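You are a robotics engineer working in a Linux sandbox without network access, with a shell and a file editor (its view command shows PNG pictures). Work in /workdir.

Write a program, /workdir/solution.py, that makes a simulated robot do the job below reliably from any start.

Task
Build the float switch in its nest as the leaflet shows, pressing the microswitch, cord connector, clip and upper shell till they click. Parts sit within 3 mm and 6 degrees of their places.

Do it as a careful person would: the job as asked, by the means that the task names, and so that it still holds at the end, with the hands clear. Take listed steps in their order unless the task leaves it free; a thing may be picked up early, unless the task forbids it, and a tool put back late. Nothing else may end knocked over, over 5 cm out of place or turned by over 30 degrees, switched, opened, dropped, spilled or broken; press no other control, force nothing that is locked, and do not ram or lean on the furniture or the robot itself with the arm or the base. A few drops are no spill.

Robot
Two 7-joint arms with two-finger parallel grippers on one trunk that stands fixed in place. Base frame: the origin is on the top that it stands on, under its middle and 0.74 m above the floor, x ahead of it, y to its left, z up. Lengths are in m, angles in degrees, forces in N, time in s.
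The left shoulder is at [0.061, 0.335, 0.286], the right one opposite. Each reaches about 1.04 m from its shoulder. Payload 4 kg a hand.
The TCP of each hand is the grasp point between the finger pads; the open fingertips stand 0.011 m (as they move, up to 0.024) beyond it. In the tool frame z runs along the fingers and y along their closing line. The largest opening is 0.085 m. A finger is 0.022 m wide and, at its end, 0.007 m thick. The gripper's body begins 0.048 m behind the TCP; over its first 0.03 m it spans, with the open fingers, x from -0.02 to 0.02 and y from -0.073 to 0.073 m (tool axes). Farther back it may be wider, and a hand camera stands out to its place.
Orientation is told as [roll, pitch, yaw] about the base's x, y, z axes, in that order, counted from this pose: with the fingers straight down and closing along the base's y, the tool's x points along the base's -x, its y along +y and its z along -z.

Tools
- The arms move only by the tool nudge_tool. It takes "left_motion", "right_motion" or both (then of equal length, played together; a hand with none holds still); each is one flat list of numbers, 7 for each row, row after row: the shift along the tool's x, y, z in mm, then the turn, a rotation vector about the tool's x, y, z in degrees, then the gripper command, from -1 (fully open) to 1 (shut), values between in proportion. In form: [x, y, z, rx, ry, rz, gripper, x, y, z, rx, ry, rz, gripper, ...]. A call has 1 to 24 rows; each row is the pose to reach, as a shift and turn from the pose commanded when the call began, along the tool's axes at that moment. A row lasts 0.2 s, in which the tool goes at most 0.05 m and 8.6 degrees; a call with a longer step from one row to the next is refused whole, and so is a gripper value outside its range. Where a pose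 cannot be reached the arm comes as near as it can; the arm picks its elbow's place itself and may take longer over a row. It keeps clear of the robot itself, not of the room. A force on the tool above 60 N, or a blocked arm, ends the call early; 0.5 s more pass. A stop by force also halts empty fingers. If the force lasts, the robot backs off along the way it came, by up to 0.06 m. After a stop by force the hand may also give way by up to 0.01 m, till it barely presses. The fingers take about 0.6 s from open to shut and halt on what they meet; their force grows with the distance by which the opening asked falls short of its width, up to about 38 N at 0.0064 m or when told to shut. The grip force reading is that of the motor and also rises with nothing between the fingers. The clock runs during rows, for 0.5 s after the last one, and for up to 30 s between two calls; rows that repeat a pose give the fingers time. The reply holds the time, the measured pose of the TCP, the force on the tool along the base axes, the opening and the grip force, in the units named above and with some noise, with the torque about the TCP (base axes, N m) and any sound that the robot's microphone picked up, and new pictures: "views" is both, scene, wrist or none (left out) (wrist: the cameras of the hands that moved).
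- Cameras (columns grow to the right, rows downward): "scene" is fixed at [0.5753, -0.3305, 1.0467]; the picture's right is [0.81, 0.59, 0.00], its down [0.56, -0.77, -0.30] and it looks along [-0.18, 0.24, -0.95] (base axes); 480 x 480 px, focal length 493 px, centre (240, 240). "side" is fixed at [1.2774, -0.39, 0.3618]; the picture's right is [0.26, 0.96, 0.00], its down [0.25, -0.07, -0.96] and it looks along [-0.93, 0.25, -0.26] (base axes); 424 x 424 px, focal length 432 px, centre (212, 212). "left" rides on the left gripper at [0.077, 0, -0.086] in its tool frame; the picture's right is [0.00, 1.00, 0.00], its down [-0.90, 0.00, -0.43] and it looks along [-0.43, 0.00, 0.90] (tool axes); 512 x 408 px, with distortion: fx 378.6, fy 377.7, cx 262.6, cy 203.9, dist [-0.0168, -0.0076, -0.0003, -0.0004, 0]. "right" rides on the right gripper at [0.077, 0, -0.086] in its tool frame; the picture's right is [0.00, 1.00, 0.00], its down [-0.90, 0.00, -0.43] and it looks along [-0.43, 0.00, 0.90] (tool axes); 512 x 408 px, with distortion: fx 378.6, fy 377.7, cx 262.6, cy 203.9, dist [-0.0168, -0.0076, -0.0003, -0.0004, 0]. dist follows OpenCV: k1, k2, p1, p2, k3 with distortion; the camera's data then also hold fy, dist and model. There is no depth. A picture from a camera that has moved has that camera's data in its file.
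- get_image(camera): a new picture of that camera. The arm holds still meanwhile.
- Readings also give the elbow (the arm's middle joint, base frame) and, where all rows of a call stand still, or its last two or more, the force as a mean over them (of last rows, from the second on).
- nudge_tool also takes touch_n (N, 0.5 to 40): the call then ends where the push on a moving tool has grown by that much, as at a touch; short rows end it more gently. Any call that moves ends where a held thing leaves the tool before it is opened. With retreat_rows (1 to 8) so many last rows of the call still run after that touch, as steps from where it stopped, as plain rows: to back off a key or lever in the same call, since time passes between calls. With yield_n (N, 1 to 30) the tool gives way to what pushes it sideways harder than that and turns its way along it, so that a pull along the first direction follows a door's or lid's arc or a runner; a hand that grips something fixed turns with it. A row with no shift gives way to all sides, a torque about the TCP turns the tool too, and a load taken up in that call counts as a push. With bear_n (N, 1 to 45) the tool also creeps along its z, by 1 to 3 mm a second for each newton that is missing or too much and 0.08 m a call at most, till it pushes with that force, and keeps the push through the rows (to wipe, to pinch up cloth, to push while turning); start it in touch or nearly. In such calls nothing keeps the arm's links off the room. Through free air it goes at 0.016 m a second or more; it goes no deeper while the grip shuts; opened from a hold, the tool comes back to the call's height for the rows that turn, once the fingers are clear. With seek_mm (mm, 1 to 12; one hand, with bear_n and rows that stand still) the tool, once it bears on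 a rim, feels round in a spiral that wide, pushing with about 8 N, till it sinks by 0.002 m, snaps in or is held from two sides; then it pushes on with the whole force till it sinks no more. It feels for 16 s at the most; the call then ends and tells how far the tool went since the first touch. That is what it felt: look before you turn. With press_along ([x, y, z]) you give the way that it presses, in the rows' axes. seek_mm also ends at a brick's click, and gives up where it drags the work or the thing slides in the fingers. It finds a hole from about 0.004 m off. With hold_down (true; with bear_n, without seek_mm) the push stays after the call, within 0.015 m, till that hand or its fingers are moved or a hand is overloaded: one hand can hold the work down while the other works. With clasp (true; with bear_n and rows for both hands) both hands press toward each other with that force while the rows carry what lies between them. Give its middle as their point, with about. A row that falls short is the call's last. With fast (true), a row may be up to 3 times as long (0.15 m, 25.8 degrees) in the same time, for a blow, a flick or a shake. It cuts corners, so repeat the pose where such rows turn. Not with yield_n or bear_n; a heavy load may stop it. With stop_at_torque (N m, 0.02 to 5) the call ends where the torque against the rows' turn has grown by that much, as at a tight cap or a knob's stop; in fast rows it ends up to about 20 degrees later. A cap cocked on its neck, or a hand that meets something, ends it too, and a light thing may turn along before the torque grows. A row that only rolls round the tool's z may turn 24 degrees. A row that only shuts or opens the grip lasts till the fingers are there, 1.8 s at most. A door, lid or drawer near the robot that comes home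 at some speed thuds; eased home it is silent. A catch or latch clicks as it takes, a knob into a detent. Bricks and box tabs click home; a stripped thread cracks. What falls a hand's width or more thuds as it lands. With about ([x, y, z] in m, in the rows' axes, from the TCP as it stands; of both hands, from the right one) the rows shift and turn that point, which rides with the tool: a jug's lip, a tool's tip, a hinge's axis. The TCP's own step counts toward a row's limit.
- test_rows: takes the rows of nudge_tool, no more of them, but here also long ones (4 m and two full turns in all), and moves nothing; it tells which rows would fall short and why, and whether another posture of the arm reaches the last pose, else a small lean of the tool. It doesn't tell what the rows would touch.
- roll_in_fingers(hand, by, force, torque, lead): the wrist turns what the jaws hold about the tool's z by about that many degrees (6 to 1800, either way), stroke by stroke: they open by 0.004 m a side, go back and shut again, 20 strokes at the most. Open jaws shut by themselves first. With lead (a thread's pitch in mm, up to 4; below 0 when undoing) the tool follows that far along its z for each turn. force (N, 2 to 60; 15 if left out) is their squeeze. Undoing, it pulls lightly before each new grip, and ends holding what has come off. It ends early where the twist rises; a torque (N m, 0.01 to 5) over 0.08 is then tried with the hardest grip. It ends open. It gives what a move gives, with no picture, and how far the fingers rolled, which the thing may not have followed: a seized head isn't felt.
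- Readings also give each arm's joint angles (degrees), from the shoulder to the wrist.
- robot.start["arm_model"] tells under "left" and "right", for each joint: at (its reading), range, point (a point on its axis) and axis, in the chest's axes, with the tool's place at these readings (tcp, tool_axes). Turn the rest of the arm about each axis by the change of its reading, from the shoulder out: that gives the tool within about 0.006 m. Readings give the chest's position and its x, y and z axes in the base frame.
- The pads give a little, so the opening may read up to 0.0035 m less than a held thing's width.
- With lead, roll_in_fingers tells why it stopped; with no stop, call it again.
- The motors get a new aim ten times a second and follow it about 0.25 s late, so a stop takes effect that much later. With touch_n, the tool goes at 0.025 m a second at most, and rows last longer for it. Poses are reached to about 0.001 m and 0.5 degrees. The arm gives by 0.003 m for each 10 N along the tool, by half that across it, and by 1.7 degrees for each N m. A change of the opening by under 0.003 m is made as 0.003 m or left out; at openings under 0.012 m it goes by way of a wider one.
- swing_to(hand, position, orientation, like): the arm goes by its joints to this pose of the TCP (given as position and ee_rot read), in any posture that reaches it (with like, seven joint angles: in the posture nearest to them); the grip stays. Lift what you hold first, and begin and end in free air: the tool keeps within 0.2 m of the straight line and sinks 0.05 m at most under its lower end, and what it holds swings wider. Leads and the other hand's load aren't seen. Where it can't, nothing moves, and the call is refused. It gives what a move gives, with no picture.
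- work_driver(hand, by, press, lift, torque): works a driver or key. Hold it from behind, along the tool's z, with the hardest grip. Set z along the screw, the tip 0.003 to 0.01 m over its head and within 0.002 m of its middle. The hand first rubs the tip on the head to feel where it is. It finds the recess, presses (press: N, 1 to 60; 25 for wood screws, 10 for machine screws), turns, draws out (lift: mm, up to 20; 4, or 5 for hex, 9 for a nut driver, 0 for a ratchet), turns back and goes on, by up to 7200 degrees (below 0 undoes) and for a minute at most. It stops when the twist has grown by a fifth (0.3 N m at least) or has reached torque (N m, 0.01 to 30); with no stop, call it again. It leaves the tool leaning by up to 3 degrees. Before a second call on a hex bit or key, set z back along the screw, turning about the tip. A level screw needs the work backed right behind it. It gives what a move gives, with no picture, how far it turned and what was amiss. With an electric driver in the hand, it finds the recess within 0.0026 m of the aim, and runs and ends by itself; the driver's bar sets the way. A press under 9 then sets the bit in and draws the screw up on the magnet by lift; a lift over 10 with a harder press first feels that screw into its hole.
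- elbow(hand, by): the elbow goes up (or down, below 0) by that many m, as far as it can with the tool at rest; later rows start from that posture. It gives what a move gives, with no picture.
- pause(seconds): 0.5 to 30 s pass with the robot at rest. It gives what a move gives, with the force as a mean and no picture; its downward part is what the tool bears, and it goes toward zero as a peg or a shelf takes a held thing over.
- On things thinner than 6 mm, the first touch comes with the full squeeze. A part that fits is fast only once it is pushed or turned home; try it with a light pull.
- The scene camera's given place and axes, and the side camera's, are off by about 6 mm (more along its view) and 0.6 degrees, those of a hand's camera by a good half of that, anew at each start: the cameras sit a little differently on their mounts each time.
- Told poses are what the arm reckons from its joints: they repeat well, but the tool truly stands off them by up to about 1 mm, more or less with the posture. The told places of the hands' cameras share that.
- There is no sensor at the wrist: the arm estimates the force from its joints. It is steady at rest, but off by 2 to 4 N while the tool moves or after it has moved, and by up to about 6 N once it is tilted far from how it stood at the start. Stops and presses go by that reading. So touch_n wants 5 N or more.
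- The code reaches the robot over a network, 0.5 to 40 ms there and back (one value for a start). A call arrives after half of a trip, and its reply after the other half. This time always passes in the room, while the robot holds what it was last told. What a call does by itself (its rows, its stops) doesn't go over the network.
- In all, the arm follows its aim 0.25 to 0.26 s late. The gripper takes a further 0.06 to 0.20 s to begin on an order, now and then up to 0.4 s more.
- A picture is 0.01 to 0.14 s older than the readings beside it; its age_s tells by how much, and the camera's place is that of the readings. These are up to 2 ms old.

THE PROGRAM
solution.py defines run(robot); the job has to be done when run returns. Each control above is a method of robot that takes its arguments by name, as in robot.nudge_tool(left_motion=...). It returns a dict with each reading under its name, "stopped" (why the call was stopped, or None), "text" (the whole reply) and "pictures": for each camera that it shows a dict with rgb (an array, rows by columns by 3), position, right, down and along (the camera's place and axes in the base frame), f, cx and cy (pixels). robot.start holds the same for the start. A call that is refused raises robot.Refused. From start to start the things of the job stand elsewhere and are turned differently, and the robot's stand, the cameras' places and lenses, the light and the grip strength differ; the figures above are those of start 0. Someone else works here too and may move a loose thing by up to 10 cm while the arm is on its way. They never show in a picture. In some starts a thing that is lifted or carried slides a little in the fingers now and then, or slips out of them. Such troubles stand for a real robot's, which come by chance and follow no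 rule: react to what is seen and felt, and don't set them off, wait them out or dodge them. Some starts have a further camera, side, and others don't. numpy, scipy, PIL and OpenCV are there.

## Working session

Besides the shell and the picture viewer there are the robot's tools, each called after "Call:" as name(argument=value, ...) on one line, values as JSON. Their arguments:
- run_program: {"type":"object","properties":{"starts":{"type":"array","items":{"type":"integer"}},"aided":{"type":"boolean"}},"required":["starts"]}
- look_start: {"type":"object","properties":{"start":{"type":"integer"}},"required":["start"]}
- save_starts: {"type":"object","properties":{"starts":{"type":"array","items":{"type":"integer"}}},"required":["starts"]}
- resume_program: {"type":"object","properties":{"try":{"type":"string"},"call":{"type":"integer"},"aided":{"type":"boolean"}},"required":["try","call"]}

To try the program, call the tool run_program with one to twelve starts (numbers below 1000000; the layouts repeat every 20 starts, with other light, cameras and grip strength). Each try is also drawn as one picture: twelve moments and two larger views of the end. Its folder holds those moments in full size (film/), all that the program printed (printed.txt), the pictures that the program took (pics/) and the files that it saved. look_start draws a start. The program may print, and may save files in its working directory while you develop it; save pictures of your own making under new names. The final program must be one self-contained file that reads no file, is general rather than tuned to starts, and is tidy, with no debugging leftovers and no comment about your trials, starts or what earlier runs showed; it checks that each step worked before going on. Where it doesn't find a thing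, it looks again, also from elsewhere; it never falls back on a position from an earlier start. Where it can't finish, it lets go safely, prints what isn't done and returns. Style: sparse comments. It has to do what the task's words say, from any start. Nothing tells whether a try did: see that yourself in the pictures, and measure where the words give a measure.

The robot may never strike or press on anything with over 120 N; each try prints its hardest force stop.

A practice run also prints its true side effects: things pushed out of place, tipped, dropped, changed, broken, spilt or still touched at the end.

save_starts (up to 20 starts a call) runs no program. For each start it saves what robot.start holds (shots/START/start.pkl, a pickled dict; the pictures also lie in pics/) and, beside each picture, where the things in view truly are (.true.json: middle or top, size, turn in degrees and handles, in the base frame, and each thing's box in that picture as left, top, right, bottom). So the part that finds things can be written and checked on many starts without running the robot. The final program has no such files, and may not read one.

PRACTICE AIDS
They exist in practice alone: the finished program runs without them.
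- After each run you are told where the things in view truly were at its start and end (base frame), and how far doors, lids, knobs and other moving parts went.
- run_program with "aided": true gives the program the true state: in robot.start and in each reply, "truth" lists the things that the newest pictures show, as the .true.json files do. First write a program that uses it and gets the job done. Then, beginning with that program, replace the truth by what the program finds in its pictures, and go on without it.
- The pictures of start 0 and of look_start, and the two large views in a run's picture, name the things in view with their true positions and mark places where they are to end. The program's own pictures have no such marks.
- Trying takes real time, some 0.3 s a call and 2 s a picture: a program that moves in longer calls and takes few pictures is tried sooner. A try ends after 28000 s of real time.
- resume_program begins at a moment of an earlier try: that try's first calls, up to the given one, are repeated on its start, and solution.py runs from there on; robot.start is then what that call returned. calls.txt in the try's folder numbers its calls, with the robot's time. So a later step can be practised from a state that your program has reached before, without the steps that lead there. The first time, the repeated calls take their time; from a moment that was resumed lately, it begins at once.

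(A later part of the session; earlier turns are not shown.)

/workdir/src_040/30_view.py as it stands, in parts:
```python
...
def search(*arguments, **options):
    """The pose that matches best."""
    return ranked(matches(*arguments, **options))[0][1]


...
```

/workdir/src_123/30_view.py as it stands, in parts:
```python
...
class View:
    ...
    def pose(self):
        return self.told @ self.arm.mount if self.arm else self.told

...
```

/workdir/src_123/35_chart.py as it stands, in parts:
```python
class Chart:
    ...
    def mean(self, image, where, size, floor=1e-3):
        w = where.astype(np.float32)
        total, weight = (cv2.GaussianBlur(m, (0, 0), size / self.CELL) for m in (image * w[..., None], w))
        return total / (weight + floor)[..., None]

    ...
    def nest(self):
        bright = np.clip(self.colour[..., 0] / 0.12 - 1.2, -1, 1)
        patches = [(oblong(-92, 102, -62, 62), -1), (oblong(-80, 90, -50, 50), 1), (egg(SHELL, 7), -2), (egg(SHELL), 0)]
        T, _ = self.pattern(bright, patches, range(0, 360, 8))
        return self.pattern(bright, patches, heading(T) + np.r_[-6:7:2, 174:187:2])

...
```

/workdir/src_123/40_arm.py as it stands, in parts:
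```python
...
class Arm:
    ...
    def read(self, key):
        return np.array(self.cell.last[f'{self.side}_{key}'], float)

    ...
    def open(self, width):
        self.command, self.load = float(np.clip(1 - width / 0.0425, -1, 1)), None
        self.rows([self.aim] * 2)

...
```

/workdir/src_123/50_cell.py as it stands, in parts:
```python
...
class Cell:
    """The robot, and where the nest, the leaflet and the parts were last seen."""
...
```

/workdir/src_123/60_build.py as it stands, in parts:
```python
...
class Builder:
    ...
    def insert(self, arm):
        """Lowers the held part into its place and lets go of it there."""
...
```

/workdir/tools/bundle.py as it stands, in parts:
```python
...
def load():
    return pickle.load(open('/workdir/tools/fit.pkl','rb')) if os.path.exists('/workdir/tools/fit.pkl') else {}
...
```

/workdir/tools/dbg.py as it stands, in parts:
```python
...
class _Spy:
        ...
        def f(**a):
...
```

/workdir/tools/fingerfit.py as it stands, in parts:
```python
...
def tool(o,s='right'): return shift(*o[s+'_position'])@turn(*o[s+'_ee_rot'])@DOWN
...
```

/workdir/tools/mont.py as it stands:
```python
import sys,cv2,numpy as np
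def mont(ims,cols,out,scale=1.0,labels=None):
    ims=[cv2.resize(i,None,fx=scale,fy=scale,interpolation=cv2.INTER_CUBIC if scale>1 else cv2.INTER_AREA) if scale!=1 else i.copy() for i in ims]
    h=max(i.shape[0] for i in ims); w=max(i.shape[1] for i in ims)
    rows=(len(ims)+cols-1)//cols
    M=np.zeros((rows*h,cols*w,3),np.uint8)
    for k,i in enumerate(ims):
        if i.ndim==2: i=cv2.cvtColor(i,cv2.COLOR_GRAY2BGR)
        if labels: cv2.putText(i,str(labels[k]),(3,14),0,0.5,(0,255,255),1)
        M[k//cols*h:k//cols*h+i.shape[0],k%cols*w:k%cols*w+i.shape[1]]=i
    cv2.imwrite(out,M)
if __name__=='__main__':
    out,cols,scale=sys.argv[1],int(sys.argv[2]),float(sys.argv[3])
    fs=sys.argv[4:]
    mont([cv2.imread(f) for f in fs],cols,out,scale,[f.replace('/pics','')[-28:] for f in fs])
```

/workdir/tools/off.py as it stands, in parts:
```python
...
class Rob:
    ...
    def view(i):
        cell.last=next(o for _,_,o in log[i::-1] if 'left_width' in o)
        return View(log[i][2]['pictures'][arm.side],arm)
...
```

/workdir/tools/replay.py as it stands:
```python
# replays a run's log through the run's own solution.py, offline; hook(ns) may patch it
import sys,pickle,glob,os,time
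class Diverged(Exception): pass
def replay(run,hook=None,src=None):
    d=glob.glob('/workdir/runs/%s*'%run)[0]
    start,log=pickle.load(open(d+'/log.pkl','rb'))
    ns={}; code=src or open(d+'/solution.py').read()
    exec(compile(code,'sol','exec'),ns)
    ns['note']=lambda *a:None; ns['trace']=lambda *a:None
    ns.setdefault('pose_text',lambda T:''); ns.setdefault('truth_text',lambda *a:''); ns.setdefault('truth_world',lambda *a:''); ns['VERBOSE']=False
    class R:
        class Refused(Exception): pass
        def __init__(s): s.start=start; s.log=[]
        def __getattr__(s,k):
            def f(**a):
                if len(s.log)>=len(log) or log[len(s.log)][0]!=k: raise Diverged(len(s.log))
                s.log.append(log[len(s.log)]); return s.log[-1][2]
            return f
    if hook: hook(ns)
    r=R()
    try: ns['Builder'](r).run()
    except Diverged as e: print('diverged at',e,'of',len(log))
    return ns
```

```bash
cd /workdir && cat > tools/upstat.py <<'E'
import glob,re,sys,numpy as np
lo=int(sys.argv[1]); hi=int(sys.argv[2]) if len(sys.argv)>2 else 999
rows=[]
for d in sorted(glob.glob('/workdir/runs/*/notes.txt')):
    n=int(d.split('/')[-2][:3])
    if not lo<=n<=hi: continue
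    L=open(d).read().splitlines()
    k=[i for i,l in enumerate(L) if l.startswith('===== upper shell')]
    if not k: continue
    pre=[l for l in L[:k[0]] if 'lower shell (' in l]
    def sh(l):
        m=re.search(r'lower shell \((\S+) (\S+) \S+ \| \S+ \S+ (\S+)\) (\S+)',l); return [float(x) for x in m.groups()]
    if not pre: continue
    allpre=np.array([sh(l) for l in pre])
    seq=[]; cur=sh(pre[-1]); ups=[]
    for l in L[k[0]:]:
        if 'lower shell (' in l:
            s=sh(l); ups.append('%.1f(%.2f)'%(s[0],s[3]))
            if s[3]>0.42: cur=s
        if l.startswith('down'):
            p=float(l.split('proud')[1]); pit=float(re.search(r'\| \S+ (\S+)',l).group(1))
            seq.append('[x%.1f y%.1f p%.1f pit%.1f]'%(cur[0],cur[1],p,pit))
    print(d.split('/')[-2],'pre mean %.1f %.1f rng %.1f %.1f'%(allpre[:,0].mean(),allpre[:,1].mean(),allpre[:,0].min(),allpre[:,0].max()),ups[:2],*seq[:4])
E
python3 tools/upstat.py 60 | cut -c1-220
```

```text
063_start159 pre mean 0.1 0.2 rng -0.4 0.7 ['-0.5(0.67)', '-0.6(0.51)'] [x-0.6 y-0.2 p2.1 pit-0.0]
064_start157 pre mean -0.0 -0.1 rng -0.5 0.6 ['-0.4(0.68)', '-0.5(0.63)'] [x-0.5 y-0.2 p2.6 pit0.1]
064_start161 pre mean 0.3 0.2 rng -0.8 0.7 ['-0.1(0.34)', '0.3(0.38)'] [x0.4 y0.4 p7.4 pit-3.0] [x0.4 y0.4 p4.8 pit-0.7] [x0.4 y0.4 p16.9 pit3.7] [x0.4 y0.4 p5.5 pit-2.4]
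064_start162 pre mean 0.1 -0.0 rng -0.2 0.4 ['-0.4(0.65)', '-0.6(0.50)'] [x-0.6 y-0.4 p2.4 pit-0.2]
064_start163 pre mean -0.2 0.2 rng -0.6 0.1 ['-0.6(0.69)', '-0.7(0.57)'] [x-0.7 y-0.0 p2.4 pit-0.2]
064_start164 pre mean -0.1 0.3 rng -0.9 0.7 ['-0.7(0.38)', '-0.7(0.45)'] [x-0.8 y-0.2 p18.4 pit9.3] [x-0.8 y-0.4 p8.7 pit-4.3] [x-0.9 y0.1 p8.4 pit-3.1] [x-0.9 y0.1 p9.2 pit-0.4]
064_start165 pre mean -0.1 -0.2 rng -0.6 0.3 ['-0.6(0.61)', '-0.8(0.49)'] [x-0.8 y-0.1 p2.9 pit-0.4]
064_start166 pre mean -0.2 -0.2 rng -1.0 0.4 ['-0.2(0.74)', '-0.2(0.67)'] [x-0.2 y-0.4 p2.4 pit-0.1]
064_start167 pre mean -0.6 -0.2 rng -1.0 -0.0 ['-0.7(0.54)', '-0.7(0.50)'] [x-0.7 y-0.6 p18.3 pit0.1] [x-0.7 y-0.7 p2.7 pit-0.2]
064_start168 pre mean -0.3 -0.2 rng -0.9 0.1 ['-0.5(0.52)', '-0.6(0.41)'] [x-0.5 y-0.2 p2.2 pit0.1]
064_start169 pre mean 0.0 0.1 rng -1.1 0.5 ['-0.4(0.41)', '0.2(0.37)'] [x0.1 y0.2 p8.8 pit-4.4] [x-0.3 y0.3 p1.8 pit0.1]
064_start170 pre mean 0.2 -0.2 rng -0.4 0.7 ['-0.1(0.52)', '-0.3(0.49)'] [x-0.2 y-0.3 p16.8 pit0.0] [x-0.2 y-0.5 p1.9 pit0.1]
064_start171 pre mean -0.4 -0.0 rng -1.2 0.2 ['-0.7(0.48)', '-0.8(0.44)'] [x-0.7 y-0.5 p1.8 pit-0.2]
070_start172 pre mean 0.2 -0.0 rng -0.7 0.8 ['0.0(0.27)', '-0.0(0.37)'] [x0.3 y0.3 p17.2 pit0.0] [x0.3 y0.3 p16.8 pit0.0] [x0.3 y0.3 p16.3 pit0.0] [x0.3 y0.3 p1.8 pit0.0]
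070_start173 pre mean -0.1 -0.0 rng -0.6 0.6 ['-0.4(0.62)', '-0.4(0.56)'] [x-0.4 y-0.2 p2.7 pit-0.1]
070_start174 pre mean 0.1 -0.2 rng -0.5 0.7 ['-0.4(0.57)', '-0.4(0.53)'] [x-0.5 y-0.6 p2.0 pit-0.3]
070_start175 pre mean -0.1 -0.5 rng -0.7 0.4 ['0.0(0.59)', '-0.0(0.46)'] [x-0.0 y-0.7 p2.1 pit0.1]
070_start176 pre mean -0.3 -0.2 rng -0.7 0.6 ['-0.7(0.75)', '-0.6(0.61)'] [x-0.6 y-0.1 p1.6 pit-0.2]
070_start177 pre mean -0.3 -0.0 rng -0.9 0.6 ['-0.6(0.71)', '-0.7(0.62)'] [x-0.7 y-0.0 p2.8 pit-0.3]
070_start178 pre mean -0.5 0.0 rng -1.4 -0.1 ['-0.5(0.48)', '-0.5(0.45)'] [x-0.7 y-0.7 p0.8 pit-0.3]
070_start179 pre mean 0.0 -0.1 rng -0.4 0.5 ['-0.2(0.58)', '-0.3(0.58)'] [x-0.3 y-0.6 p2.5 pit-0.5]
070_start180 pre mean -0.2 0.1 rng -0.7 0.5 ['-0.5(0.64)', '-0.6(0.65)'] [x-0.6 y-0.1 p3.0 pit-0.3]
070_start181 pre mean 0.4 -0.1 rng -0.8 0.6 ['-0.4(0.44)', '-0.5(0.35)'] [x-0.4 y-0.5 p1.9 pit-0.2]
070_start182 pre mean -0.1 0.2 rng -0.3 0.3 ['-0.7(0.58)', '-0.9(0.51)'] [x-0.8 y-0.4 p9.2 pit-3.0] [x-1.0 y-0.1 p2.1 pit-0.3]
070_start183 pre mean 0.2 -0.1 rng -0.1 0.4 ['-0.5(0.41)', '0.1(0.40)'] [x0.0 y-0.1 p1.7 pit-0.6]
077_start183 pre mean 0.2 -0.1 rng -0.1 0.4 ['-0.5(0.36)', '0.0(0.38)'] [x0.1 y-0.1 p0.7 pit-0.0]
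079_start183 pre mean 0.2 -0.1 rng -0.2 0.4 ['-0.0(0.42)', '0.1(0.34)'] [x0.4 y-0.2 p1.4 pit-0.2]
080_start183 pre mean 0.2 -0.1 rng -0.1 0.4 ['-0.0(0.27)', '-0.0(0.35)'] [x0.2 y-0.1 p17.0 pit2.4] [x0.2 y-0.1 p1.0 pit-0.2]
087_start184 pre mean -0.2 0.0 rng -0.9 0.6 ['0.3(0.47)', '0.6(0.48)'] [x0.7 y-0.2 p7.6 pit-2.7] [x0.9 y-0.1 p5.2 pit-0.3] [x0.9 y-0.1 p18.2 pit5.5] [x0.9 y-0.2 p2.0 pit-0.0]
087_start185 pre mean 0.2 -0.1 rng -0.7 0.9 ['-0.6(0.42)', '-0.3(0.51)'] [x-0.2 y-0.1 p1.6 pit-0.1]
087_start186 pre mean -0.2 -0.0 rng -0.4 0.6 ['-0.6(0.61)', '-0.6(0.44)'] [x-0.6 y-0.6 p2.3 pit-0.1]
087_start187 pre mean -0.6 0.0 rng -1.1 0.1 ['-1.0(0.00)', '-1.0(0.00)'] [x-1.0 y0.2 p6.3 pit-2.7] [x-1.0 y0.2 p7.0 pit-2.9] [x-1.0 y0.2 p6.5 pit-2.8] [x-1.0 y0.2 p7.1 pit-3.7]
087_start188 pre mean -0.1 -0.0 rng -0.6 0.5 ['-0.5(0.72)', '-0.6(0.61)'] [x-0.6 y-0.3 p2.0 pit0.2]
087_start189 pre mean -0.3 0.1 rng -0.7 0.5 ['-0.3(0.00)', '-0.6(0.74)'] [x-0.9 y0.2 p2.7 pit-0.4]
087_start190 pre mean -0.1 -0.0 rng -0.5 0.6 ['-0.4(0.65)', '-0.7(0.49)'] [x-0.7 y-0.1 p2.0 pit-0.1]
087_start191 pre mean -0.3 0.0 rng -0.7 0.4 ['-0.7(0.71)', '-0.9(0.59)'] [x-0.9 y-0.0 p2.1 pit0.1]
087_start192 pre mean -0.6 0.1 rng -1.0 -0.2 ['-0.6(0.70)', '-1.0(0.55)'] [x-1.0 y-0.0 p9.3 pit-4.3] [x-0.4 y-0.1 p1.9 pit0.2]
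087_start193 pre mean -0.3 -0.0 rng -1.0 0.7 ['-0.5(0.54)', '-0.6(0.48)'] [x-0.5 y-0.6 p2.0 pit-0.3]
087_start195 pre mean -0.2 0.0 rng -0.7 0.6 ['-0.7(0.69)', '-1.0(0.51)'] [x-1.0 y-0.1 p2.6 pit-0.2]
093_start194 pre mean -0.2 -0.0 rng -0.7 0.4 ['0.1(0.54)', '-0.1(0.32)'] [x0.1 y0.1 p8.9 pit-4.2] [x-0.4 y0.1 p1.9 pit-0.1]
098_start196 pre mean 0.1 -0.3 rng -0.4 0.6 ['-0.5(0.73)', '-0.7(0.87)'] [x-0.7 y-0.3 p2.1 pit-0.0]
098_start197 pre mean -0.0 -0.2 rng -0.9 0.6 ['-0.3(0.59)', '-0.8(0.62)'] [x-0.8 y-0.1 p8.6 pit-4.1] [x-0.5 y-0.0 p2.7 pit0.1]
098_start198 pre mean 0.1 0.1 rng -0.3 0.5 ['0.3(0.63)', '-0.1(0.63)'] [x-0.1 y-0.2 p2.1 pit0.3]
098_start199 pre mean 0.1 0.1 rng -0.6 0.7 ['-0.6(0.69)', '-0.8(0.79)'] [x-0.8 y-0.1 p2.1 pit-0.1]
098_start200 pre mean -0.4 0.2 rng -0.7 0.2 ['-0.6(0.72)', '-0.9(0.74)'] [x-0.9 y0.1 p2.2 pit-0.2]
098_start201 pre mean 0.1 -0.0 rng -0.5 0.4 ['-0.5(0.61)', '-1.0(0.61)'] [x-1.0 y-0.0 p9.2 pit-4.6] [x-0.6 y-0.1 p2.9 pit-0.2]
098_start202 pre mean 0.2 -0.0 rng -0.2 0.6 ['-0.2(0.59)', '-0.7(0.60)'] [x-0.7 y-0.2 p9.6 pit-4.7] [x-0.4 y-0.4 p2.9 pit0.1]
098_start203 pre mean -0.3 0.0 rng -0.6 -0.1 ['-0.6(0.70)', '-0.9(0.73)'] [x-0.9 y0.0 p9.0 pit-4.2] [x-0.9 y0.0 p8.8 pit-4.2] [x-0.4 y0.1 p8.6 pit-4.1] [x-0.4 y0.1 p2.3 pit0.1]
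098_start204 pre mean 0.1 0.0 rng -0.3 0.7 ['-0.1(0.68)', '-0.3(0.66)'] [x-0.3 y0.1 p2.4 pit-0.2]
098_start205 pre mean -0.0 0.1 rng -0.4 0.8 ['-0.6(0.59)', '-1.1(0.60)'] [x-1.1 y0.1 p1.7 pit-0.3]
098_start206 pre mean 0.3 -0.1 rng -0.4 0.6 ['-0.1(0.75)', '-0.4(0.90)'] [x-0.4 y-0.2 p2.2 pit-0.0]
098_start207 pre mean -0.5 0.2 rng -0.7 0.1 ['-0.7(0.76)', '-1.0(0.75)'] [x-1.0 y0.2 p2.2 pit-0.1]
099_start208 pre mean -0.0 0.1 rng -0.6 0.7 ['-0.3(0.62)', '-0.8(0.52)'] [x-0.8 y0.1 p1.9 pit-0.0]
099_start209 pre mean -0.1 0.2 rng -0.5 0.6 ['-0.4(0.00)', '-0.4(0.00)'] [x-0.4 y0.3 p2.3 pit0.2]
099_start210 pre mean 0.1 -0.1 rng -0.5 0.4 ['-0.2(0.59)', '-0.7(0.70)'] [x-0.7 y0.0 p2.8 pit-0.1]
099_start211 pre mean -0.0 -0.0 rng -0.7 0.6 ['-0.4(0.58)', '-0.9(0.68)'] [x-0.9 y-0.0 p2.0 pit-0.1]
099_start212 pre mean -0.5 0.1 rng -0.7 0.0 ['-0.7(0.72)', '-0.9(0.88)'] [x-0.9 y0.2 p2.6 pit-0.2]
099_start213 pre mean -0.1 -0.1 rng -0.5 0.6 ['-0.3(0.76)', '-0.6(0.70)'] [x-0.6 y0.1 p2.2 pit0.1]
099_start214 pre mean 0.3 -0.0 rng -1.0 1.0 ['-0.3(0.50)', '0.1(0.46)'] [x0.1 y-0.1 p2.3 pit-0.1]
099_start215 pre mean -0.0 -0.0 rng -0.8 0.8 ['-0.5(0.50)', '-1.1(0.71)'] [x-1.1 y0.1 p2.3 pit0.3]
099_start216 pre mean 0.1 -0.4 rng -0.4 0.7 ['-0.3(0.60)', '-0.7(0.75)'] [x-0.7 y-0.5 p1.8 pit0.1]
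099_start217 pre mean -0.5 0.2 rng -1.2 -0.2 ['-0.6(0.68)', '-0.9(0.69)'] [x-0.9 y0.2 p9.4 pit-4.3] [x-0.6 y0.1 p9.2 pit-4.3] [x-0.1 y0.1 p9.3 pit-2.9] [x0.0 y0.2 p8.8 pit-4.1]
099_start218 pre mean -0.4 0.1 rng -0.9 0.0 ['-0.8(0.45)', '-1.3(0.69)'] [x-1.3 y0.1 p8.3 pit-4.0] [x-1.1 y0.3 p9.1 pit-4.7] [x-0.5 y0.3 p2.1 pit-0.3]
099_start219 pre mean -0.1 -0.3 rng -0.2 0.2 ['-0.5(0.68)', '-0.9(0.74)'] [x-0.9 y-0.4 p2.0 pit-0.2]
100_start220 pre mean -0.1 -0.3 rng -0.6 0.5 ['-0.5(0.65)', '-0.9(0.59)'] [x-0.9 y-0.4 p2.6 pit-0.0]
100_start221 pre mean -0.1 -0.2 rng -0.6 0.4 ['-0.6(0.68)', '-0.9(0.71)'] [x-0.9 y-0.1 p2.6 pit0.1]
100_start222 pre mean -0.2 -0.1 rng -0.9 0.6 ['-0.5(0.45)', '-0.3(0.45)'] [x-0.6 y-0.5 p1.6 pit-0.4]
100_start223 pre mean -0.0 0.1 rng -0.3 0.3 ['-0.6(0.49)', '-1.2(0.59)'] [x-1.2 y-0.2 p7.8 pit-4.0] [x-1.1 y-0.1 p1.5 pit0.1]
100_start224 pre mean -0.3 0.2 rng -0.8 0.5 ['-0.6(0.57)', '-0.4(0.48)'] [x-0.4 y-0.6 p2.3 pit-0.1]
100_start225 pre mean 0.0 0.1 rng -0.3 0.7 ['-0.7(0.58)', '-1.2(0.72)'] [x-1.2 y0.1 p2.3 pit0.1]
100_start226 pre mean 0.2 -0.1 rng -0.2 0.8 ['-0.1(0.00)', '-0.4(0.52)'] [x0.0 y-0.3 p2.0 pit0.1]
100_start227 pre mean -0.3 -0.4 rng -0.5 0.2 ['-0.3(0.60)', '-0.8(0.54)'] [x-0.8 y-0.4 p4.8 pit-2.1] [x-1.1 y-0.2 p8.9 pit-4.3] [x-0.5 y-0.2 p2.5 pit-0.4]
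100_start228 pre mean -0.1 0.3 rng -0.7 0.6 ['-0.6(0.57)', '-1.0(0.54)'] [x-1.0 y0.2 p9.0 pit-4.1] [x-0.9 y0.2 p9.3 pit-4.2] [x-0.3 y0.0 p9.3 pit-4.2] [x-0.2 y0.2 p8.7 pit-4.2]
100_start229 pre mean -0.2 0.2 rng -0.6 0.7 ['-0.6(0.62)', '-1.0(0.56)'] [x-1.0 y0.2 p2.0 pit-0.1]
100_start230 pre mean 0.1 -0.2 rng -0.5 0.5 ['-0.4(0.62)', '-0.6(0.81)'] [x-0.6 y-0.2 p9.2 pit-4.3] [x-0.5 y-0.2 p2.4 pit-0.3]
100_start231 pre mean -0.1 0.1 rng -0.3 0.4 ['0.1(0.55)', '-0.4(0.69)'] [x-0.4 y-0.1 p1.9 pit0.2]
103_start240 pre mean -0.3 -0.0 rng -0.8 0.3 ['-0.7(0.64)', '-1.1(0.68)'] [x-1.1 y0.1 p2.2 pit-0.3]
104_start202 pre mean -0.3 0.2 rng -0.8 0.2 ['-0.6(0.60)', '-1.0(0.51)'] [x-1.0 y0.2 p9.2 pit-4.3] [x-0.2 y0.2 p8.9 pit-3.8] [x-0.1 y0.3 p2.2 pit-0.1]
104_start204 pre mean -0.1 0.3 rng -0.9 0.5 ['-0.4(0.65)', '-0.8(0.49)'] [x-0.8 y0.3 p2.1 pit-0.1]
104_start210 pre mean -0.1 -0.1 rng -0.9 0.4 ['-0.6(0.61)', '-1.1(0.64)'] [x-1.1 y0.1 p2.4 pit-0.1]
104_start213 pre mean 0.3 -0.2 rng -0.3 0.6 ['-0.1(0.73)', '-0.4(0.88)'] [x-0.4 y-0.0 p2.0 pit0.0]
105_start200 pre mean 0.2 0.1 rng -0.5 0.5 ['-0.4(0.73)', '-0.6(0.76)'] [x-0.6 y0.1 p2.4 pit-0.1]
105_start208 pre mean -0.1 -0.2 rng -0.7 0.6 ['-0.3(0.59)', '-0.8(0.50)'] [x-0.8 y-0.0 p8.8 pit-4.5] [x-0.6 y-0.1 p2.2 pit-0.2]
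105_start213 pre mean -0.4 0.0 rng -0.9 -0.2 ['-0.6(0.72)', '-0.9(0.84)'] [x-0.9 y-0.0 p2.6 pit0.0]
105_start215 pre mean -0.0 -0.2 rng -0.5 0.8 ['-0.2(0.52)', '-0.6(0.57)'] [x-0.6 y-0.2 p2.4 pit-0.0]
106_start161 pre mean 0.1 0.3 rng -1.0 0.7 ['-0.6(0.39)', '0.1(0.49)'] [x0.1 y0.3 p8.0 pit-3.2] [x-0.1 y0.2 p8.1 pit-3.8] [x-0.5 y0.2 p2.0 pit-0.3]
106_start170 pre mean -0.1 -0.2 rng -0.7 0.9 ['-0.6(0.57)', '-1.1(0.51)'] [x-1.1 y-0.3 p1.8 pit0.0]
106_start171 pre mean -0.2 0.2 rng -1.2 0.3 ['-0.7(0.52)', '-1.3(0.59)'] [x-1.3 y0.2 p2.2 pit-0.0]
106_start175 pre mean -0.1 -0.3 rng -0.7 0.6 ['-0.6(0.61)', '-1.1(0.77)'] [x-1.1 y-0.3 p2.3 pit0.1]
106_start184 pre mean -0.2 0.1 rng -0.9 0.7 ['-0.8(0.50)', '-1.2(0.53)'] [x-1.3 y0.1 p8.2 pit-4.1] [x-1.0 y0.2 p1.5 pit-0.0]
106_start193 pre mean -0.2 -0.1 rng -1.1 0.2 ['-0.6(0.51)', '-1.2(0.58)'] [x-1.2 y0.2 p4.6 pit-1.6] [x-1.4 y0.2 p2.0 pit0.1]
106_start215 pre mean 0.0 0.2 rng -0.5 0.7 ['-0.3(0.50)', '-0.8(0.54)'] [x-0.8 y-0.1 p9.4 pit-4.7] [x-0.9 y0.0 p2.2 pit0.2]
106_start222 pre mean 0.0 0.4 rng -0.9 0.4 ['-0.6(0.45)', '-0.1(0.38)'] [x-0.1 y0.4 p2.1 pit-0.4]
121_start247 pre mean -0.1 0.1 rng -1.3 0.8 ['-0.0(0.48)', '-0.6(0.47)'] [x-0.6 y0.2 p9.1 pit-4.2] [x-0.4 y0.1 p1.7 pit-0.0]
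122_start241 pre mean -0.2 0.1 rng -0.5 0.3 ['-0.7(0.60)', '-1.2(0.73)'] [x-1.2 y0.2 p2.0 pit0.0]
122_start247 pre mean -0.4 0.1 rng -1.2 0.1 ['-0.6(0.52)', '-1.1(0.46)'] [x-1.1 y0.4 p9.2 pit-4.6] [x-0.7 y0.4 p8.6 pit-4.3] [x-0.4 y0.4 p1.9 pit0.3]
123_start164 pre mean -0.0 0.1 rng -0.7 0.8 ['-0.8(0.43)', '-1.3(0.43)'] [x-1.4 y0.2 p2.0 pit-0.2]
123_start183 pre mean -0.1 -0.2 rng -0.7 0.3 ['-0.7(0.44)', '-1.3(0.68)'] [x-1.3 y-0.1 p8.3 pit-4.6] [x-0.8 y-0.3 p5.1 pit-2.7] [x-1.1 y0.1 p8.0 pit-4.7] [x-2.0 y0.1 p7.8 pit-4.7]
123_start222 pre mean 0.2 0.0 rng -0.6 0.5 ['-0.1(0.30)', '-0.1(0.44)'] [x-0.1 y0.2 p1.7 pit-0.2]
123_start240 pre mean -0.3 -0.1 rng -0.9 0.4 ['-0.1(0.64)', '-0.4(0.71)'] [x-0.4 y-0.3 p2.6 pit-0.0]
123_start247 pre mean 0.2 0.1 rng -0.4 0.6 ['-0.3(0.45)', '0.1(0.54)'] [x0.1 y-0.2 p1.7 pit-0.0]
123_start256 pre mean -0.1 -0.2 rng -0.6 0.2 ['-0.6(0.72)', '-1.0(0.65)'] [x-1.0 y-0.3 p2.1 pit-0.1]
123_start257 pre mean -0.4 -0.0 rng -1.0 0.8 ['-0.7(0.59)', '-1.2(0.42)'] [x-0.7 y-0.1 p2.0 pit-0.2]
123_start258 pre mean -0.4 0.1 rng -1.1 0.0 ['-0.7(0.63)', '-1.1(0.47)'] [x-1.1 y-0.0 p9.4 pit-4.1] [x-1.0 y0.0 p2.8 pit-0.0]
123_start259 pre mean -0.2 0.0 rng -0.8 0.5 ['-0.7(0.64)', '-0.8(0.51)'] [x-0.8 y-0.4 p1.8 pit0.0]
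123_start260 pre mean -0.0 0.2 rng -0.7 0.7 ['-0.5(0.49)', '-0.1(0.44)'] [x-0.1 y0.0 p2.3 pit-0.2]
123_start261 pre mean 0.2 0.2 rng -0.5 0.6 ['-0.5(0.54)', '-1.0(0.65)'] [x-1.0 y0.2 p8.8 pit-4.2] [x-0.7 y0.2 p1.7 pit-0.1]
123_start262 pre mean -0.4 0.1 rng -0.7 0.2 ['-0.6(0.78)', '-0.9(0.61)'] [x-0.9 y0.3 p9.1 pit-4.1] [x-0.4 y0.4 p2.0 pit0.2]
```

```bash
cd /workdir && cat > tools/hastruth.py <<'E'
import glob,pickle
for d in sorted(glob.glob('/workdir/runs/*/log.pkl')):
    n=int(d.split('/')[-2][:3])
    if n<60: continue
    s,log=pickle.load(open(d,'rb'))
    if s.get('truth') and any(l.startswith('===== upper') for l in open(d[:-7]+'notes.txt')): print(d.split('/')[-2],end=' ')
E
timeout 550 python3 tools/hastruth.py; cat src/10_head.py | sed -n 1,82p; cat src/40_arm.py
```

```text
087_start184 087_start185 087_start186 087_start187 087_start188 087_start189 087_start190 087_start191 087_start192 087_start193 087_start195 093_start194 104_start202 104_start204 104_start210 104_start213 105_start200 105_start208 105_start213 105_start215 106_start161 106_start170 106_start171 106_start175 106_start184 106_start193 106_start215 106_start222 121_start247 122_start241 122_start247 """Builds the float switch in its nest, in the leaflet's order.

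Parts are found by colour, measured by fitting edge models to the hand cameras'
pictures, measured again in the fingers, set in and, where they snap, pressed
till the microphone reports the click.
"""
import collections
import contextlib
import copy
import functools
import itertools
import math

import cv2
import numpy as np
from numpy.linalg import inv
from scipy import ndimage
from scipy.spatial import ConvexHull
from scipy.spatial.transform import Rotation

MM = 0.001
UP = np.array([0.0, 0.0, 1.0])


class Trouble(Exception):
    """A step went wrong in a way that another attempt may mend."""


# ---------------------------------------------------------------- geometry

def frame(R=np.eye(3), p=(0, 0, 0)):
    T = np.eye(4)
    T[:3, :3], T[:3, 3] = R, p
    return T


def shift(x=0.0, y=0.0, z=0.0):
    return frame(p=(x, y, z))


def turn(x=0.0, y=0.0, z=0.0):
    return frame(Rotation.from_euler('xyz', [x, y, z], degrees=True).as_matrix())


def apply(T, pts):
    return np.asarray(pts) @ T[:3, :3].T + T[:3, 3]


def twist(v):
    return frame(Rotation.from_rotvec(v[3:]).as_matrix(), v[:3])


def rotvec(T):
    return Rotation.from_matrix(T[:3, :3]).as_rotvec(degrees=True)


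def heading(T):
    return math.degrees(math.atan2(T[1, 0], T[0, 0]))


def lean(T):
    return math.degrees(math.acos(np.clip(T[2, 2], -1, 1)))


def angle(A, B):
    return np.linalg.norm(rotvec(inv(A) @ B))


def upright(T, z=0.0):
    return shift(T[0, 3], T[1, 3], z) @ turn(z=heading(T))


def wrap(a):
    return (a + 180) % 360 - 180


def unit(v):
    return v / np.maximum(np.linalg.norm(v, axis=-1, keepdims=True), 1e-12)


DOWN = frame(np.diag([-1.0, 1.0, -1.0]))

# ---------------------------------------------------------------- arms

def hand_spheres(opening):
    """Spheres (x, y, z, radius in the tool frame) that cover the gripper and its cameras."""
    half = opening / 2
    rows = [(0, 0, -0.125, 0.045), (0, 0, -0.08, 0.043), (0.077, 0, -0.092, 0.028), (0.05, 0, -0.12, 0.025),
            (0.05, 0.025, -0.165, 0.032), (0.05, -0.025, -0.165, 0.032), (-0.05, 0, -0.11, 0.028)]
    for s in (-1, 1):
        rows += [(0, s * (half + 0.005), 0.005, 0.013), (0, s * (half + 0.012), -0.02, 0.017),
                 (0, s * (half * 0.5 + 0.033), -0.055, 0.022)]
    return np.array(rows)


HAND_POINTS = np.vstack([sphere[:3] + sphere[3] * unit(np.array(list(itertools.product((-1, 0, 1), repeat=3))))
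                         for sphere in hand_spheres(0)[:7]])
MAST = np.array([(0, 0, 0.03, 0.06), (0.055, 0, 0.09, 0.04), (-0.08, 0, 0.1, 0.05)]
                + [(-0.005 - 0.2 * z, 0, z, 0.035) for z in np.arange(0.1, 0.7, 0.04)])
HEAD = np.array([(-0.1, 0, 0.72, 0.11)])
MARGIN = 0.008


def gap(a, b):
    """Least distance between two sets of spheres."""
    return (np.linalg.norm(a[:, None, :3] - b[None, :, :3], axis=2) - a[:, None, 3] - b[None, :, 3]).min()


class Chain:
    """Kinematics of one arm in the base frame."""

    def __init__(self, start, side):
        m = start['arm_model'][side]
        chest = frame(np.array(start['chest axes'], float).T, start['chest position'])
        self.mirror = 1 if side == 'right' else -1
        self.at = np.array(m['at'], float)
        self.low, self.high = np.array(m['range'], float).T
        self.point = apply(chest, m['point'])
        self.axis = unit(np.array(m['axis'], float) @ chest[:3, :3].T)
        self.tool = chest @ frame(Rotation.from_matrix(np.array(m['tool_axes']).T).as_matrix(), m['tcp'])
        self.K = np.array([np.cross(np.eye(3), a) for a in self.axis])
        self.K2 = self.K @ self.K
        self.foot = self.point[0, :2]

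    def forward(self, q):
        a = np.radians(q - self.at)[:, None, None]
        steps = np.eye(3) + np.sin(a) * self.K + (1 - np.cos(a)) * self.K2
        R, t = np.eye(3), np.zeros(3)
        pts, axes = np.empty((7, 3)), np.empty((7, 3))
        for i in range(7):
            pts[i], axes[i] = R @ self.point[i] + t, R @ self.axis[i]
            R = R @ steps[i]
            t = pts[i] - R @ self.point[i]
        return frame(R, t) @ self.tool, pts, axes

    def solve(self, T, swivel=0.0, seed=None):
        """Elbow-up joint angles for a tool pose, with the third joint at swivel; None if out of reach."""
        wrist = T[:3, 3] - 0.3095 * T[:3, 2]
        out = wrist - [*self.foot, self.point[1, 2]]
        span = np.linalg.norm(out)
        if not 0.247 < span < 0.728:
            return None
        if seed is None:
            j1 = self.mirror * math.degrees(math.atan2(out[1], out[0]))
            j4 = 180 - math.degrees(math.acos((0.2758 - span ** 2) / 0.2645))
            j2 = math.degrees(math.acos(out[2] / span) - math.acos((0.0783 + span ** 2) / (0.8416 * span)))
            j7 = wrap(self.mirror * heading(T) - j1)
            seed = [j1, j2, 0, j4, 0, 180 - j2 - j4, j7]
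        q = np.array(seed, float)
        free = np.arange(7) != 2
        for _ in range(60):
            q[2] += np.clip(swivel - q[2], -10, 10)
            now, pts, axes = self.forward(q)
            e = np.r_[T[:3, 3] - now[:3, 3], 0.3 * np.radians(rotvec(T @ inv(now)))]
            if np.linalg.norm(e) < 1e-4 and q[2] == swivel:
                q[6] = wrap(q[6])
                return q if self.within(q) else None
            J = np.vstack([np.cross(axes, now[:3, 3] - pts).T, 0.3 * axes.T])[:, free]
            dq = J.T @ np.linalg.solve(J @ J.T + 2e-5 * np.eye(6), e)
            q[free] += np.degrees(dq * min(1, 0.3 / np.abs(dq).max()))
        return None

    def within(self, q):
        """Whether a posture keeps off the joints' limits and off a straight wrist, where the elbow swings about."""
        margin = np.array([5, 5, 5, 1, 5, 3, 8])
        return bool(np.all(q > self.low + margin) and np.all(q < self.high - margin) and q[5] > 15)

    def spheres(self, q, opening=0.085):
        """Spheres over the base, the links and the hand, and the tool's pose."""
        T, pts, _ = self.forward(q)
        base = np.array([(*self.foot, z, 0.055) for z in np.arange(0.03, 0.32, 0.045)])
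        links = [np.c_[np.linspace(pts[a], pts[b], n)[1:], np.full(n - 1, r)]
                 for a, b, n, r in ((1, 3, 9, 0.058), (3, 5, 8, 0.053), (5, 6, 5, 0.046))]
        hand = hand_spheres(opening)
        hand[:, :3] = apply(T, hand[:, :3])
        return base, np.vstack(links), hand, T


class Arm:
    """One arm: its readings, its camera, straight moves of the tool and planned swings."""

    def __init__(self, cell, side):
        self.cell, self.side = cell, side
        self.chain = Chain(cell.robot.start, side)
        self.command, self.load = -1.0, None
        self.mount, self.calibrated = np.eye(4), False
        self.offset, self.stray, self.gaps, self.lift = np.zeros(3), np.eye(4), [], 0.0
        self.aim = self.pose
        self.register(cell.robot.start['pictures'][side])

    def read(self, key):
        return np.array(self.cell.last[f'{self.side}_{key}'], float)

    @property
    def pose(self):
        return shift(*self.read('position') - self.offset) @ turn(*self.read('ee_rot')) @ DOWN

    @property
    def joints(self):
        return self.read('joint angles')

    @property
    def width(self):
        return float(self.read('width'))

    @property
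    def other(self):
        return next(a for a in self.cell.arms if a is not self)

    def register(self, picture):
        """Splits what the told TCP and the told camera disagree by into an offset in the room and one on the hand."""
        tool = told_pose(picture) @ inv(CAMERA)
        self.gaps.append(np.c_[np.eye(3), tool[:3, :3], self.read('position') - tool[:3, 3]])
        # While the hand points down, the two can't be told apart in height; the one in the room is small.
        height = np.clip(np.array(self.gaps)[:, 2, 6].mean(), -0.0003, 0.0012)
        prior = np.diag([0.15, 0.15, 10, 0.3, 0.3, 0.1]) @ np.c_[np.eye(6), [0, 0, height, 0, 0, 0]]
        rows = np.vstack([prior, *self.gaps])
        offset, on_hand = np.split(np.linalg.lstsq(rows[:, :6], rows[:, 6], rcond=None)[0], 2)
        offset = offset - self.lift * UP
        self.aim = shift(*self.offset - offset) @ self.aim
        self.offset, self.stray = offset, inv(CAMERA) @ shift(*on_hand) @ CAMERA

    def correct(self, by):
        """From now on the hand is taken to stand higher by so much."""
        self.lift, self.offset, self.aim = self.lift + by, self.offset - by * UP, shift(z=by) @ self.aim

    def look(self):
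        picture = self.cell.robot.get_image(camera=self.side)['pictures'][self.side]
        self.register(picture)
        return View(picture, self)

    def calibrate(self):
        """Finds how the camera sits on the hand from its pictures of the finger pads."""
        found = []
        for width in (0.07, 0.055, 0.04, 0.025, 0.06, 0.045, 0.03):
            self.open(width)
            view, pads = self.look(), pad_model(self.width)
            view.fingers = view.fingers[:0]
            hits = matches(view, pads, [view.tool @ shift(z=z * MM) for z in range(-27, 28, 3)], 0.016, level=False)
            T, share = best_of(fit([view], pads, T, (5, 5, 5, 0.35, 0.35, 0.35), view.tool,
                                   spreads=(4, 3, 2, 1.3, 1, 0.8, 0.8)) for _, T in ranked(hits)[:3])
            mount = inv(CAMERA) @ inv(T) @ view.pose
            note('mount', self.side, mount[:3, 3] / MM, rotvec(mount), share)  # dbg
            if share > 0.45:
                found.append(np.r_[mount[:3, 3], np.radians(rotvec(mount))])
            if len(found) == 4:
                self.mount, self.calibrated = twist(np.median(found, axis=0)), True
                return
        raise Trouble(f'the {self.side} camera does not show its fingers')

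    def check(self):
        stopped = self.cell.last['stopped']
        halted = stopped and 'as was asked' not in stopped
        if halted:
            self.aim = self.pose
        if self.load and self.width < max(self.load.width - 0.005, 0.002):
            part, self.load = self.load.part, None
            part.lose(apply(self.pose, (0, 0, 0.02)))
            raise Trouble(f'the {part.name} slipped out of the fingers')
        if halted:
            raise Trouble(stopped)

    def arrive(self):
        """In free air the commanded pose, which rows count from, is near the measured one."""
        off = inv(self.aim) @ self.pose
        if np.linalg.norm(off[:3, 3]) > 0.0018 or np.linalg.norm(rotvec(off)) > 0.9:
            note('NOTE resync', pose_text(off))  # dbg
            self.aim = self.pose

    def rows(self, poses, **options):
        """Plays poses of the tool; tells whether it ran to the end rather than stopping at a touch."""
        steps = [inv(self.aim) @ T for T in poses]
        flat = [float(v) for D in steps for v in (*D[:3, 3] / MM, *rotvec(D), self.command)]
        stopped = self.cell.call('nudge_tool', **{f'{self.side}_motion': flat}, **options)['stopped']
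        passed = [self.aim] + self.through(poses, 0.0001) if stopped else poses[-1:]
        here = self.pose[:3, 3]
        self.aim = min(passed, key=lambda T: np.linalg.norm(T[:3, 3] - here))
        self.check()
        return not stopped

    def through(self, poses, pace):
        """Poses at most a pace apart that lead from the commanded one through some others."""
        steps = []
        for a, b in zip([self.aim, *poses], poses):
            D = inv(a) @ b
            v = np.r_[D[:3, 3], np.radians(rotvec(D))]
            n = max(1, math.ceil(np.linalg.norm(v[:3]) / pace), math.ceil(np.linalg.norm(v[3:]) / 0.1))
            steps += [a @ twist(v * i / n) for i in range(1, n + 1)]
        return steps

    def play(self, poses, pace, **options):
        steps = self.through(poses, pace) + [poses[-1]]
        return all(self.rows(steps[i:i + 24], **options) for i in range(0, len(steps), 24))

    def rise(self, by, pace=0.02):
        self.play([shift(z=by) @ self.aim], pace)
        self.arrive()

    def rise_clear(self):
        """Takes the fingers and what they hold above everything on the bench."""
        pts = [finger_points(self.width)]
        if self.load:
            pts.append(apply(self.load.pose, self.load.part.model.vertices))
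        short = self.cell.headroom() - apply(self.pose, np.vstack(pts))[:, 2].min()
        if short > 0.004:
            self.rise(short)

    def approach(self, T):
        """Goes to a pose through what should be free air."""
        if not self.play([T], 0.005, touch_n=9):
            raise Trouble(f'the {self.side} hand met something on its way')
        self.arrive()

    def feel(self, *poses):
        """Goes slowly through some poses and stops at a touch; tells whether it got to the end."""
        return self.play(poses, 0.001, touch_n=7)

    def fingertips_at(self, point):
        """The pose, headed as now, in which the shut fingers point straight down at a point and touch it."""
        return shift(*point + tip_reach(0) * UP) @ turn(z=heading(self.pose @ DOWN)) @ DOWN

    def open(self, width):
        self.command, self.load = float(np.clip(1 - width / 0.0425, -1, 1)), None
        self.rows([self.aim] * 2)

    def clearance(self, q, opening=0.085, others=None):
        """Least distance of the arm in a posture from the room, the mast and the other arm."""
        base, links, hand, _ = self.chain.spheres(q, opening)
        body = np.vstack([links, hand])
        others = self.other.joints if others is None else others
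        fixed = np.vstack([MAST, HEAD, *self.other.chain.spheres(others)[:3]])
        return min(gap(body, fixed), gap(hand, base), self.cell.room_gap(body))

    def path_clear(self, a, b, floor, opening, need):
        n = max(2, int(np.abs(b - a)[:6].max() / 3), int(abs(b[6] - a[6]) / 12))
        for q in np.linspace(a, b, n + 1)[1:]:
            if self.chain.forward(q)[0][2, 3] < floor or self.clearance(q, opening) < need:
                return False
        return True

    def level_path(self, a, b):
        """Postures between two others that keep the tool's height as on a straight line."""
        za, zb = (self.chain.forward(q)[0][2, 3] for q in (a, b))
        mid = (a + b) / 2
        T = self.chain.forward(mid)[0]
        sag = T[2, 3] - (za + zb) / 2
        if abs(sag) < 0.006 + 0.15 * abs(za - zb) or max(abs(a[2]), abs(b[2])) > 50:
            return [b]
        q = self.chain.solve(shift(z=-sag) @ T, mid[2], mid)
        return [b] if q is None else self.level_path(a, q) + self.level_path(q, b)

    def route(self, goal, opening):
        start = self.joints
        ends = [self.chain.forward(q)[0] for q in (start, goal)]
        floor = min(T[2, 3] for T in ends) - 0.012
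        need = min(0.012, self.clearance(start, opening) - 0.003, self.clearance(goal, opening) - 0.003)

        def through(vias):
            path = [start]
            for q in [*vias, goal]:
                path += self.level_path(path[-1], q)
            ok = all(self.path_clear(a, b, floor, opening, need) for a, b in zip(path, path[1:]))
            return path[1:] if ok else None

        path = through([])
        if path:
            return path
        rng = np.random.default_rng(0)
        for draw in range(400):
            spread = 0.04 + draw * 0.0008
            vias = []
            for share in ([rng.uniform(0.2, 0.8)] if draw % 3 == 0 else [rng.uniform(0, 0.3), rng.uniform(0.7, 1)]):
                q = start + share * (goal - start)
                p = self.chain.forward(q)[0][:3, 3] + rng.normal(size=3) * spread * [1, 1, 0]
                p[2] = max(p[2], floor + 0.012) + max(0, rng.normal() * (spread - 0.06))
                via = self.chain.solve(shift(*p) @ DOWN @ turn(z=180), float(np.clip(q[2], -40, 40)))
                if via is None:
                    via = self.chain.solve(shift(*p) @ DOWN @ turn(z=90), float(np.clip(q[2], -40, 40)))
                if via is not None:
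                    via[6] = (start[6] if share < 0.3 else goal[6]) if len(vias) or share < 0.3 else q[6]
                    vias.append(via)
            if vias and all(self.clearance(q, opening) > need for q in vias):
                path = through(vias)
                if path:
                    return path
        raise Trouble(f'no free way for the {self.side} arm')

    def swing(self, q, splits=2):
        """Goes to a posture by the joints; where that is refused, in two halves."""
        T = self.chain.forward(q)[0]
        rpy = Rotation.from_matrix((T @ DOWN)[:3, :3]).as_euler('xyz', degrees=True)
        try:
            self.cell.call('swing_to', hand=self.side, position=(T[:3, 3] + self.offset).tolist(),
                           orientation=rpy.tolist(), like=q.tolist())
        except self.cell.robot.Refused:
            if not splits:
                raise
            self.swing((self.joints + q) / 2, splits - 1)
            return self.swing(q, splits - 1)
        self.aim = T
        self.arrive()
        self.check()

    def posture(self, poses, opening, margin, others):
        """Joint angles for the first pose, with an elbow that suits all of the poses, and a cost."""
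        cost = None
        for swivel in (0, 20, -20, 40, -40):
            qs = []
            for T in poses:
                q = self.chain.solve(T, swivel, qs[-1] if qs else None)
                if q is None or (qs and abs(q[6] - qs[-1][6]) > 90):
                    break
                qs.append(q)
            else:
                room = min(self.clearance(q, opening, others) for q in qs)
                if room > margin:
                    return qs[0], abs(swivel) / 40 + max(0, 0.04 - room) / 0.02
                cost = math.inf
        return None, cost

    def rests(self):
        """Folded postures that hold the hand high."""
        turns = (30, 60, 5) if self.side == 'left' else (-55, -20, 10)
        return [np.array([j1, -6, 0, 66, 0, 108, np.clip(self.joints[6], -150, 150)]) for j1 in turns]

    def go(self, goal):
        if np.abs(goal - self.joints).max() > 1.5:
            self.rise_clear()
            for q in self.route(goal, max(self.width, 0.03)):
                self.swing(q)

    def park(self):
        if self.pose[2, 3] < 0.5:
            self.go(next((q for q in self.rests() if self.clearance(q) > 0.02), self.rests()[0]))
```

```bash
cd /workdir && cat tools/lib.py | head -60; cat > tools/t_upcases.py <<'E'
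# caches every Cell.update call (view, state before, truth) of some runs
import sys,copy,pickle,os,glob,numpy as np
sys.path.insert(0,'/workdir/tools')
from replay import replay
os.makedirs('/workdir/cache/upd',exist_ok=True)
for run in sys.argv[1:]:
    out=[]
    def hook(ns):
        old=ns['Cell'].update
        def update(cell,view):
            load=view.arm.load
            rec=dict(rgb=view.rgb.astype(np.uint8),pose=view.pose.copy(),tool=view.tool.copy(),f=view.f,c=view.c,dist=view.dist,fingers=view.fingers,
                     side=view.arm.side,nest=cell.nest.copy(),surveyed=cell.surveyed.copy(),built=[(p.name,p.pose.copy()) for p in cell.built],
                     load=None if not load else (load.part.name,load.pose.copy()),n=len(cell.robot.log),truth=None,clicks=cell.clicks)
            for k,a,o in cell.robot.log[::-1][:1]:
                rec['truth']=o.get('truth')
            old(cell,view)
            rec['nest_after']=cell.nest.copy(); rec['built_after']=[(p.name,p.pose.copy()) for p in cell.built]
            out.append(rec)
        ns['Cell'].update=update
    try: replay(run,hook)
    except Exception as e: print('err',repr(e))
    pickle.dump(out,open('/workdir/cache/upd/%s.pkl'%run,'wb')); print(run,len(out),flush=True)
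E
export OMP_NUM_THREADS=1 OPENBLAS_NUM_THREADS=1
(timeout 570 python3 tools/t_upcases.py 104_start202 104_start204 104_start210 104_start213 105_start200 105_start208 105_start213 105_start215 121_start247 122_start241 > view/u1.txt 2>&1 &
timeout 570 python3 tools/t_upcases.py 106_start161 106_start170 106_start171 106_start175 106_start184 106_start193 106_start215 106_start222 122_start247 > view/u2.txt 2>&1; wait); cat view/u1.txt view/u2.txt
```

```text
import sys,pickle,json,glob
sys.path.insert(0,'/workdir/tools')
from mont import mont
for f in sorted(glob.glob('/workdir/src/[0-3]*.py')): exec(compile(open(f).read(),f,'exec'))
np.set_printoptions(precision=3,suppress=True,linewidth=170)
class FakeArm:
    def __init__(s,w=0.0851): s.mount=np.eye(4); s.width=w
def draw(view,items,half=None,scale=3,others=(),gamma=0.7,centre=None):
    im=(255*(view.rgb[...,::-1]/255)**gamma).astype(np.uint8)
    Es=[Edges(view,m,T,2,others=others,spacing=2.5) for m,T in items]
    uv=np.vstack([e.uv for e in Es])
    if not len(uv): return np.zeros((90,90,3),np.uint8)
    c=(uv.min(0)+uv.max(0))/2 if centre is None else np.array(centre)
    if half is None: half=int((uv.max(0)-uv.min(0)).max()/2+8)
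    c=np.round(c).astype(int)
    hx,hy=(half,half) if np.isscalar(half) else half
    M=np.array([[scale,0,scale*(hx-c[0])],[0,scale,scale*(hy-c[1])]],float)
    out=cv2.warpAffine(im,M,(int(2*hx*scale),int(2*hy*scale)),flags=cv2.INTER_CUBIC)
    for e,col in zip(Es,[(255,0,255),(0,255,255),(0,255,0),(255,255,0),(0,0,255),(255,0,0),(255,255,255),(0,128,255),(128,0,255)]):
        for p in e.uv@M[:,:2].T+M[:,2]: cv2.circle(out,tuple(np.round(p*8).astype(int)),7,col,-1,cv2.LINE_AA,3)
    return out
Trouble: no hand could grip the lower shell where it lay
Trouble: no hand could grip the microswitch where it lay
Trouble: no hand could grip the cord connector where it lay
Trouble: no hand could grip the ball cage where it lay
Trouble: no hand could grip the striker where it lay
Trouble: no hand could grip the clip where it lay
Trouble: no hand could grip the upper shell where it lay
The float switch is built.
104_start202 31
Trouble: no hand could grip the lower shell where it lay
Trouble: no hand could grip the microswitch where it lay
Trouble: no hand could grip the cord connector where it lay
Trouble: no hand could grip the ball cage where it lay
Trouble: no hand could grip the striker where it lay
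Trouble: no hand could grip the clip where it lay
Trouble: no hand could grip the upper shell where it lay
The float switch is built.
104_start204 27
Trouble: no hand could grip the lower shell where it lay
Trouble: no hand could grip the microswitch where it lay
Trouble: no hand could grip the cord connector where it lay
Trouble: no hand could grip the ball cage where it lay
Trouble: no hand could grip the striker where it lay
Trouble: no hand could grip the clip where it lay
Trouble: no hand could grip the upper shell where it lay
The float switch is built.
104_start210 37
Trouble: no hand could grip the lower shell where it lay
Trouble: no hand could grip the microswitch where it lay
Trouble: the microswitch slipped out of the fingers
Trouble: no hand could grip the cord connector where it lay
Trouble: no hand could grip the ball cage where it lay
Trouble: no hand could grip the striker where it lay
Trouble: no hand could grip the clip where it lay
Trouble: no hand could grip the upper shell where it lay
The float switch is built.
104_start213 27
Trouble: no hand could grip the lower shell where it lay
Trouble: no hand could grip the microswitch where it lay
Trouble: no hand could grip the cord connector where it lay
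Trouble: no hand could grip the ball cage where it lay
Trouble: no hand could grip the striker where it lay
Trouble: no hand could grip the clip where it lay
Trouble: no hand could grip the upper shell where it lay
The float switch is built.
105_start200 25
Trouble: no hand could grip the lower shell where it lay
Trouble: the lower shell slipped out of the fingers
Trouble: no hand could grip the microswitch where it lay
Trouble: no hand could grip the cord connector where it lay
Trouble: no hand could grip the ball cage where it lay
Trouble: no hand could grip the striker where it lay
Trouble: no hand could grip the clip where it lay
Trouble: no hand could grip the upper shell where it lay
The float switch is built.
105_start208 28
Trouble: no hand could grip the lower shell where it lay
Trouble: no hand could grip the microswitch where it lay
Trouble: no hand could grip the cord connector where it lay
Trouble: no hand could grip the ball cage where it lay
Trouble: no hand could grip the striker where it lay
Trouble: no hand could grip the clip where it lay
Trouble: no hand could grip the upper shell where it lay
The float switch is built.
105_start213 26
Trouble: the striker slipped out of the fingers
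The float switch is built.
106_start161 37
The float switch is built.
106_start170 24
The float switch is built.
106_start171 34
Trouble: the cord connector is not as it was seen
The float switch is built.
106_start175 26
The float switch is built.
106_start184 27
Trouble: the striker is not as it was seen
The float switch is built.
106_start193 26
The float switch is built.
106_start215 27
The float switch is built.
106_start222 25
The float switch is built.
122_start247 33
```

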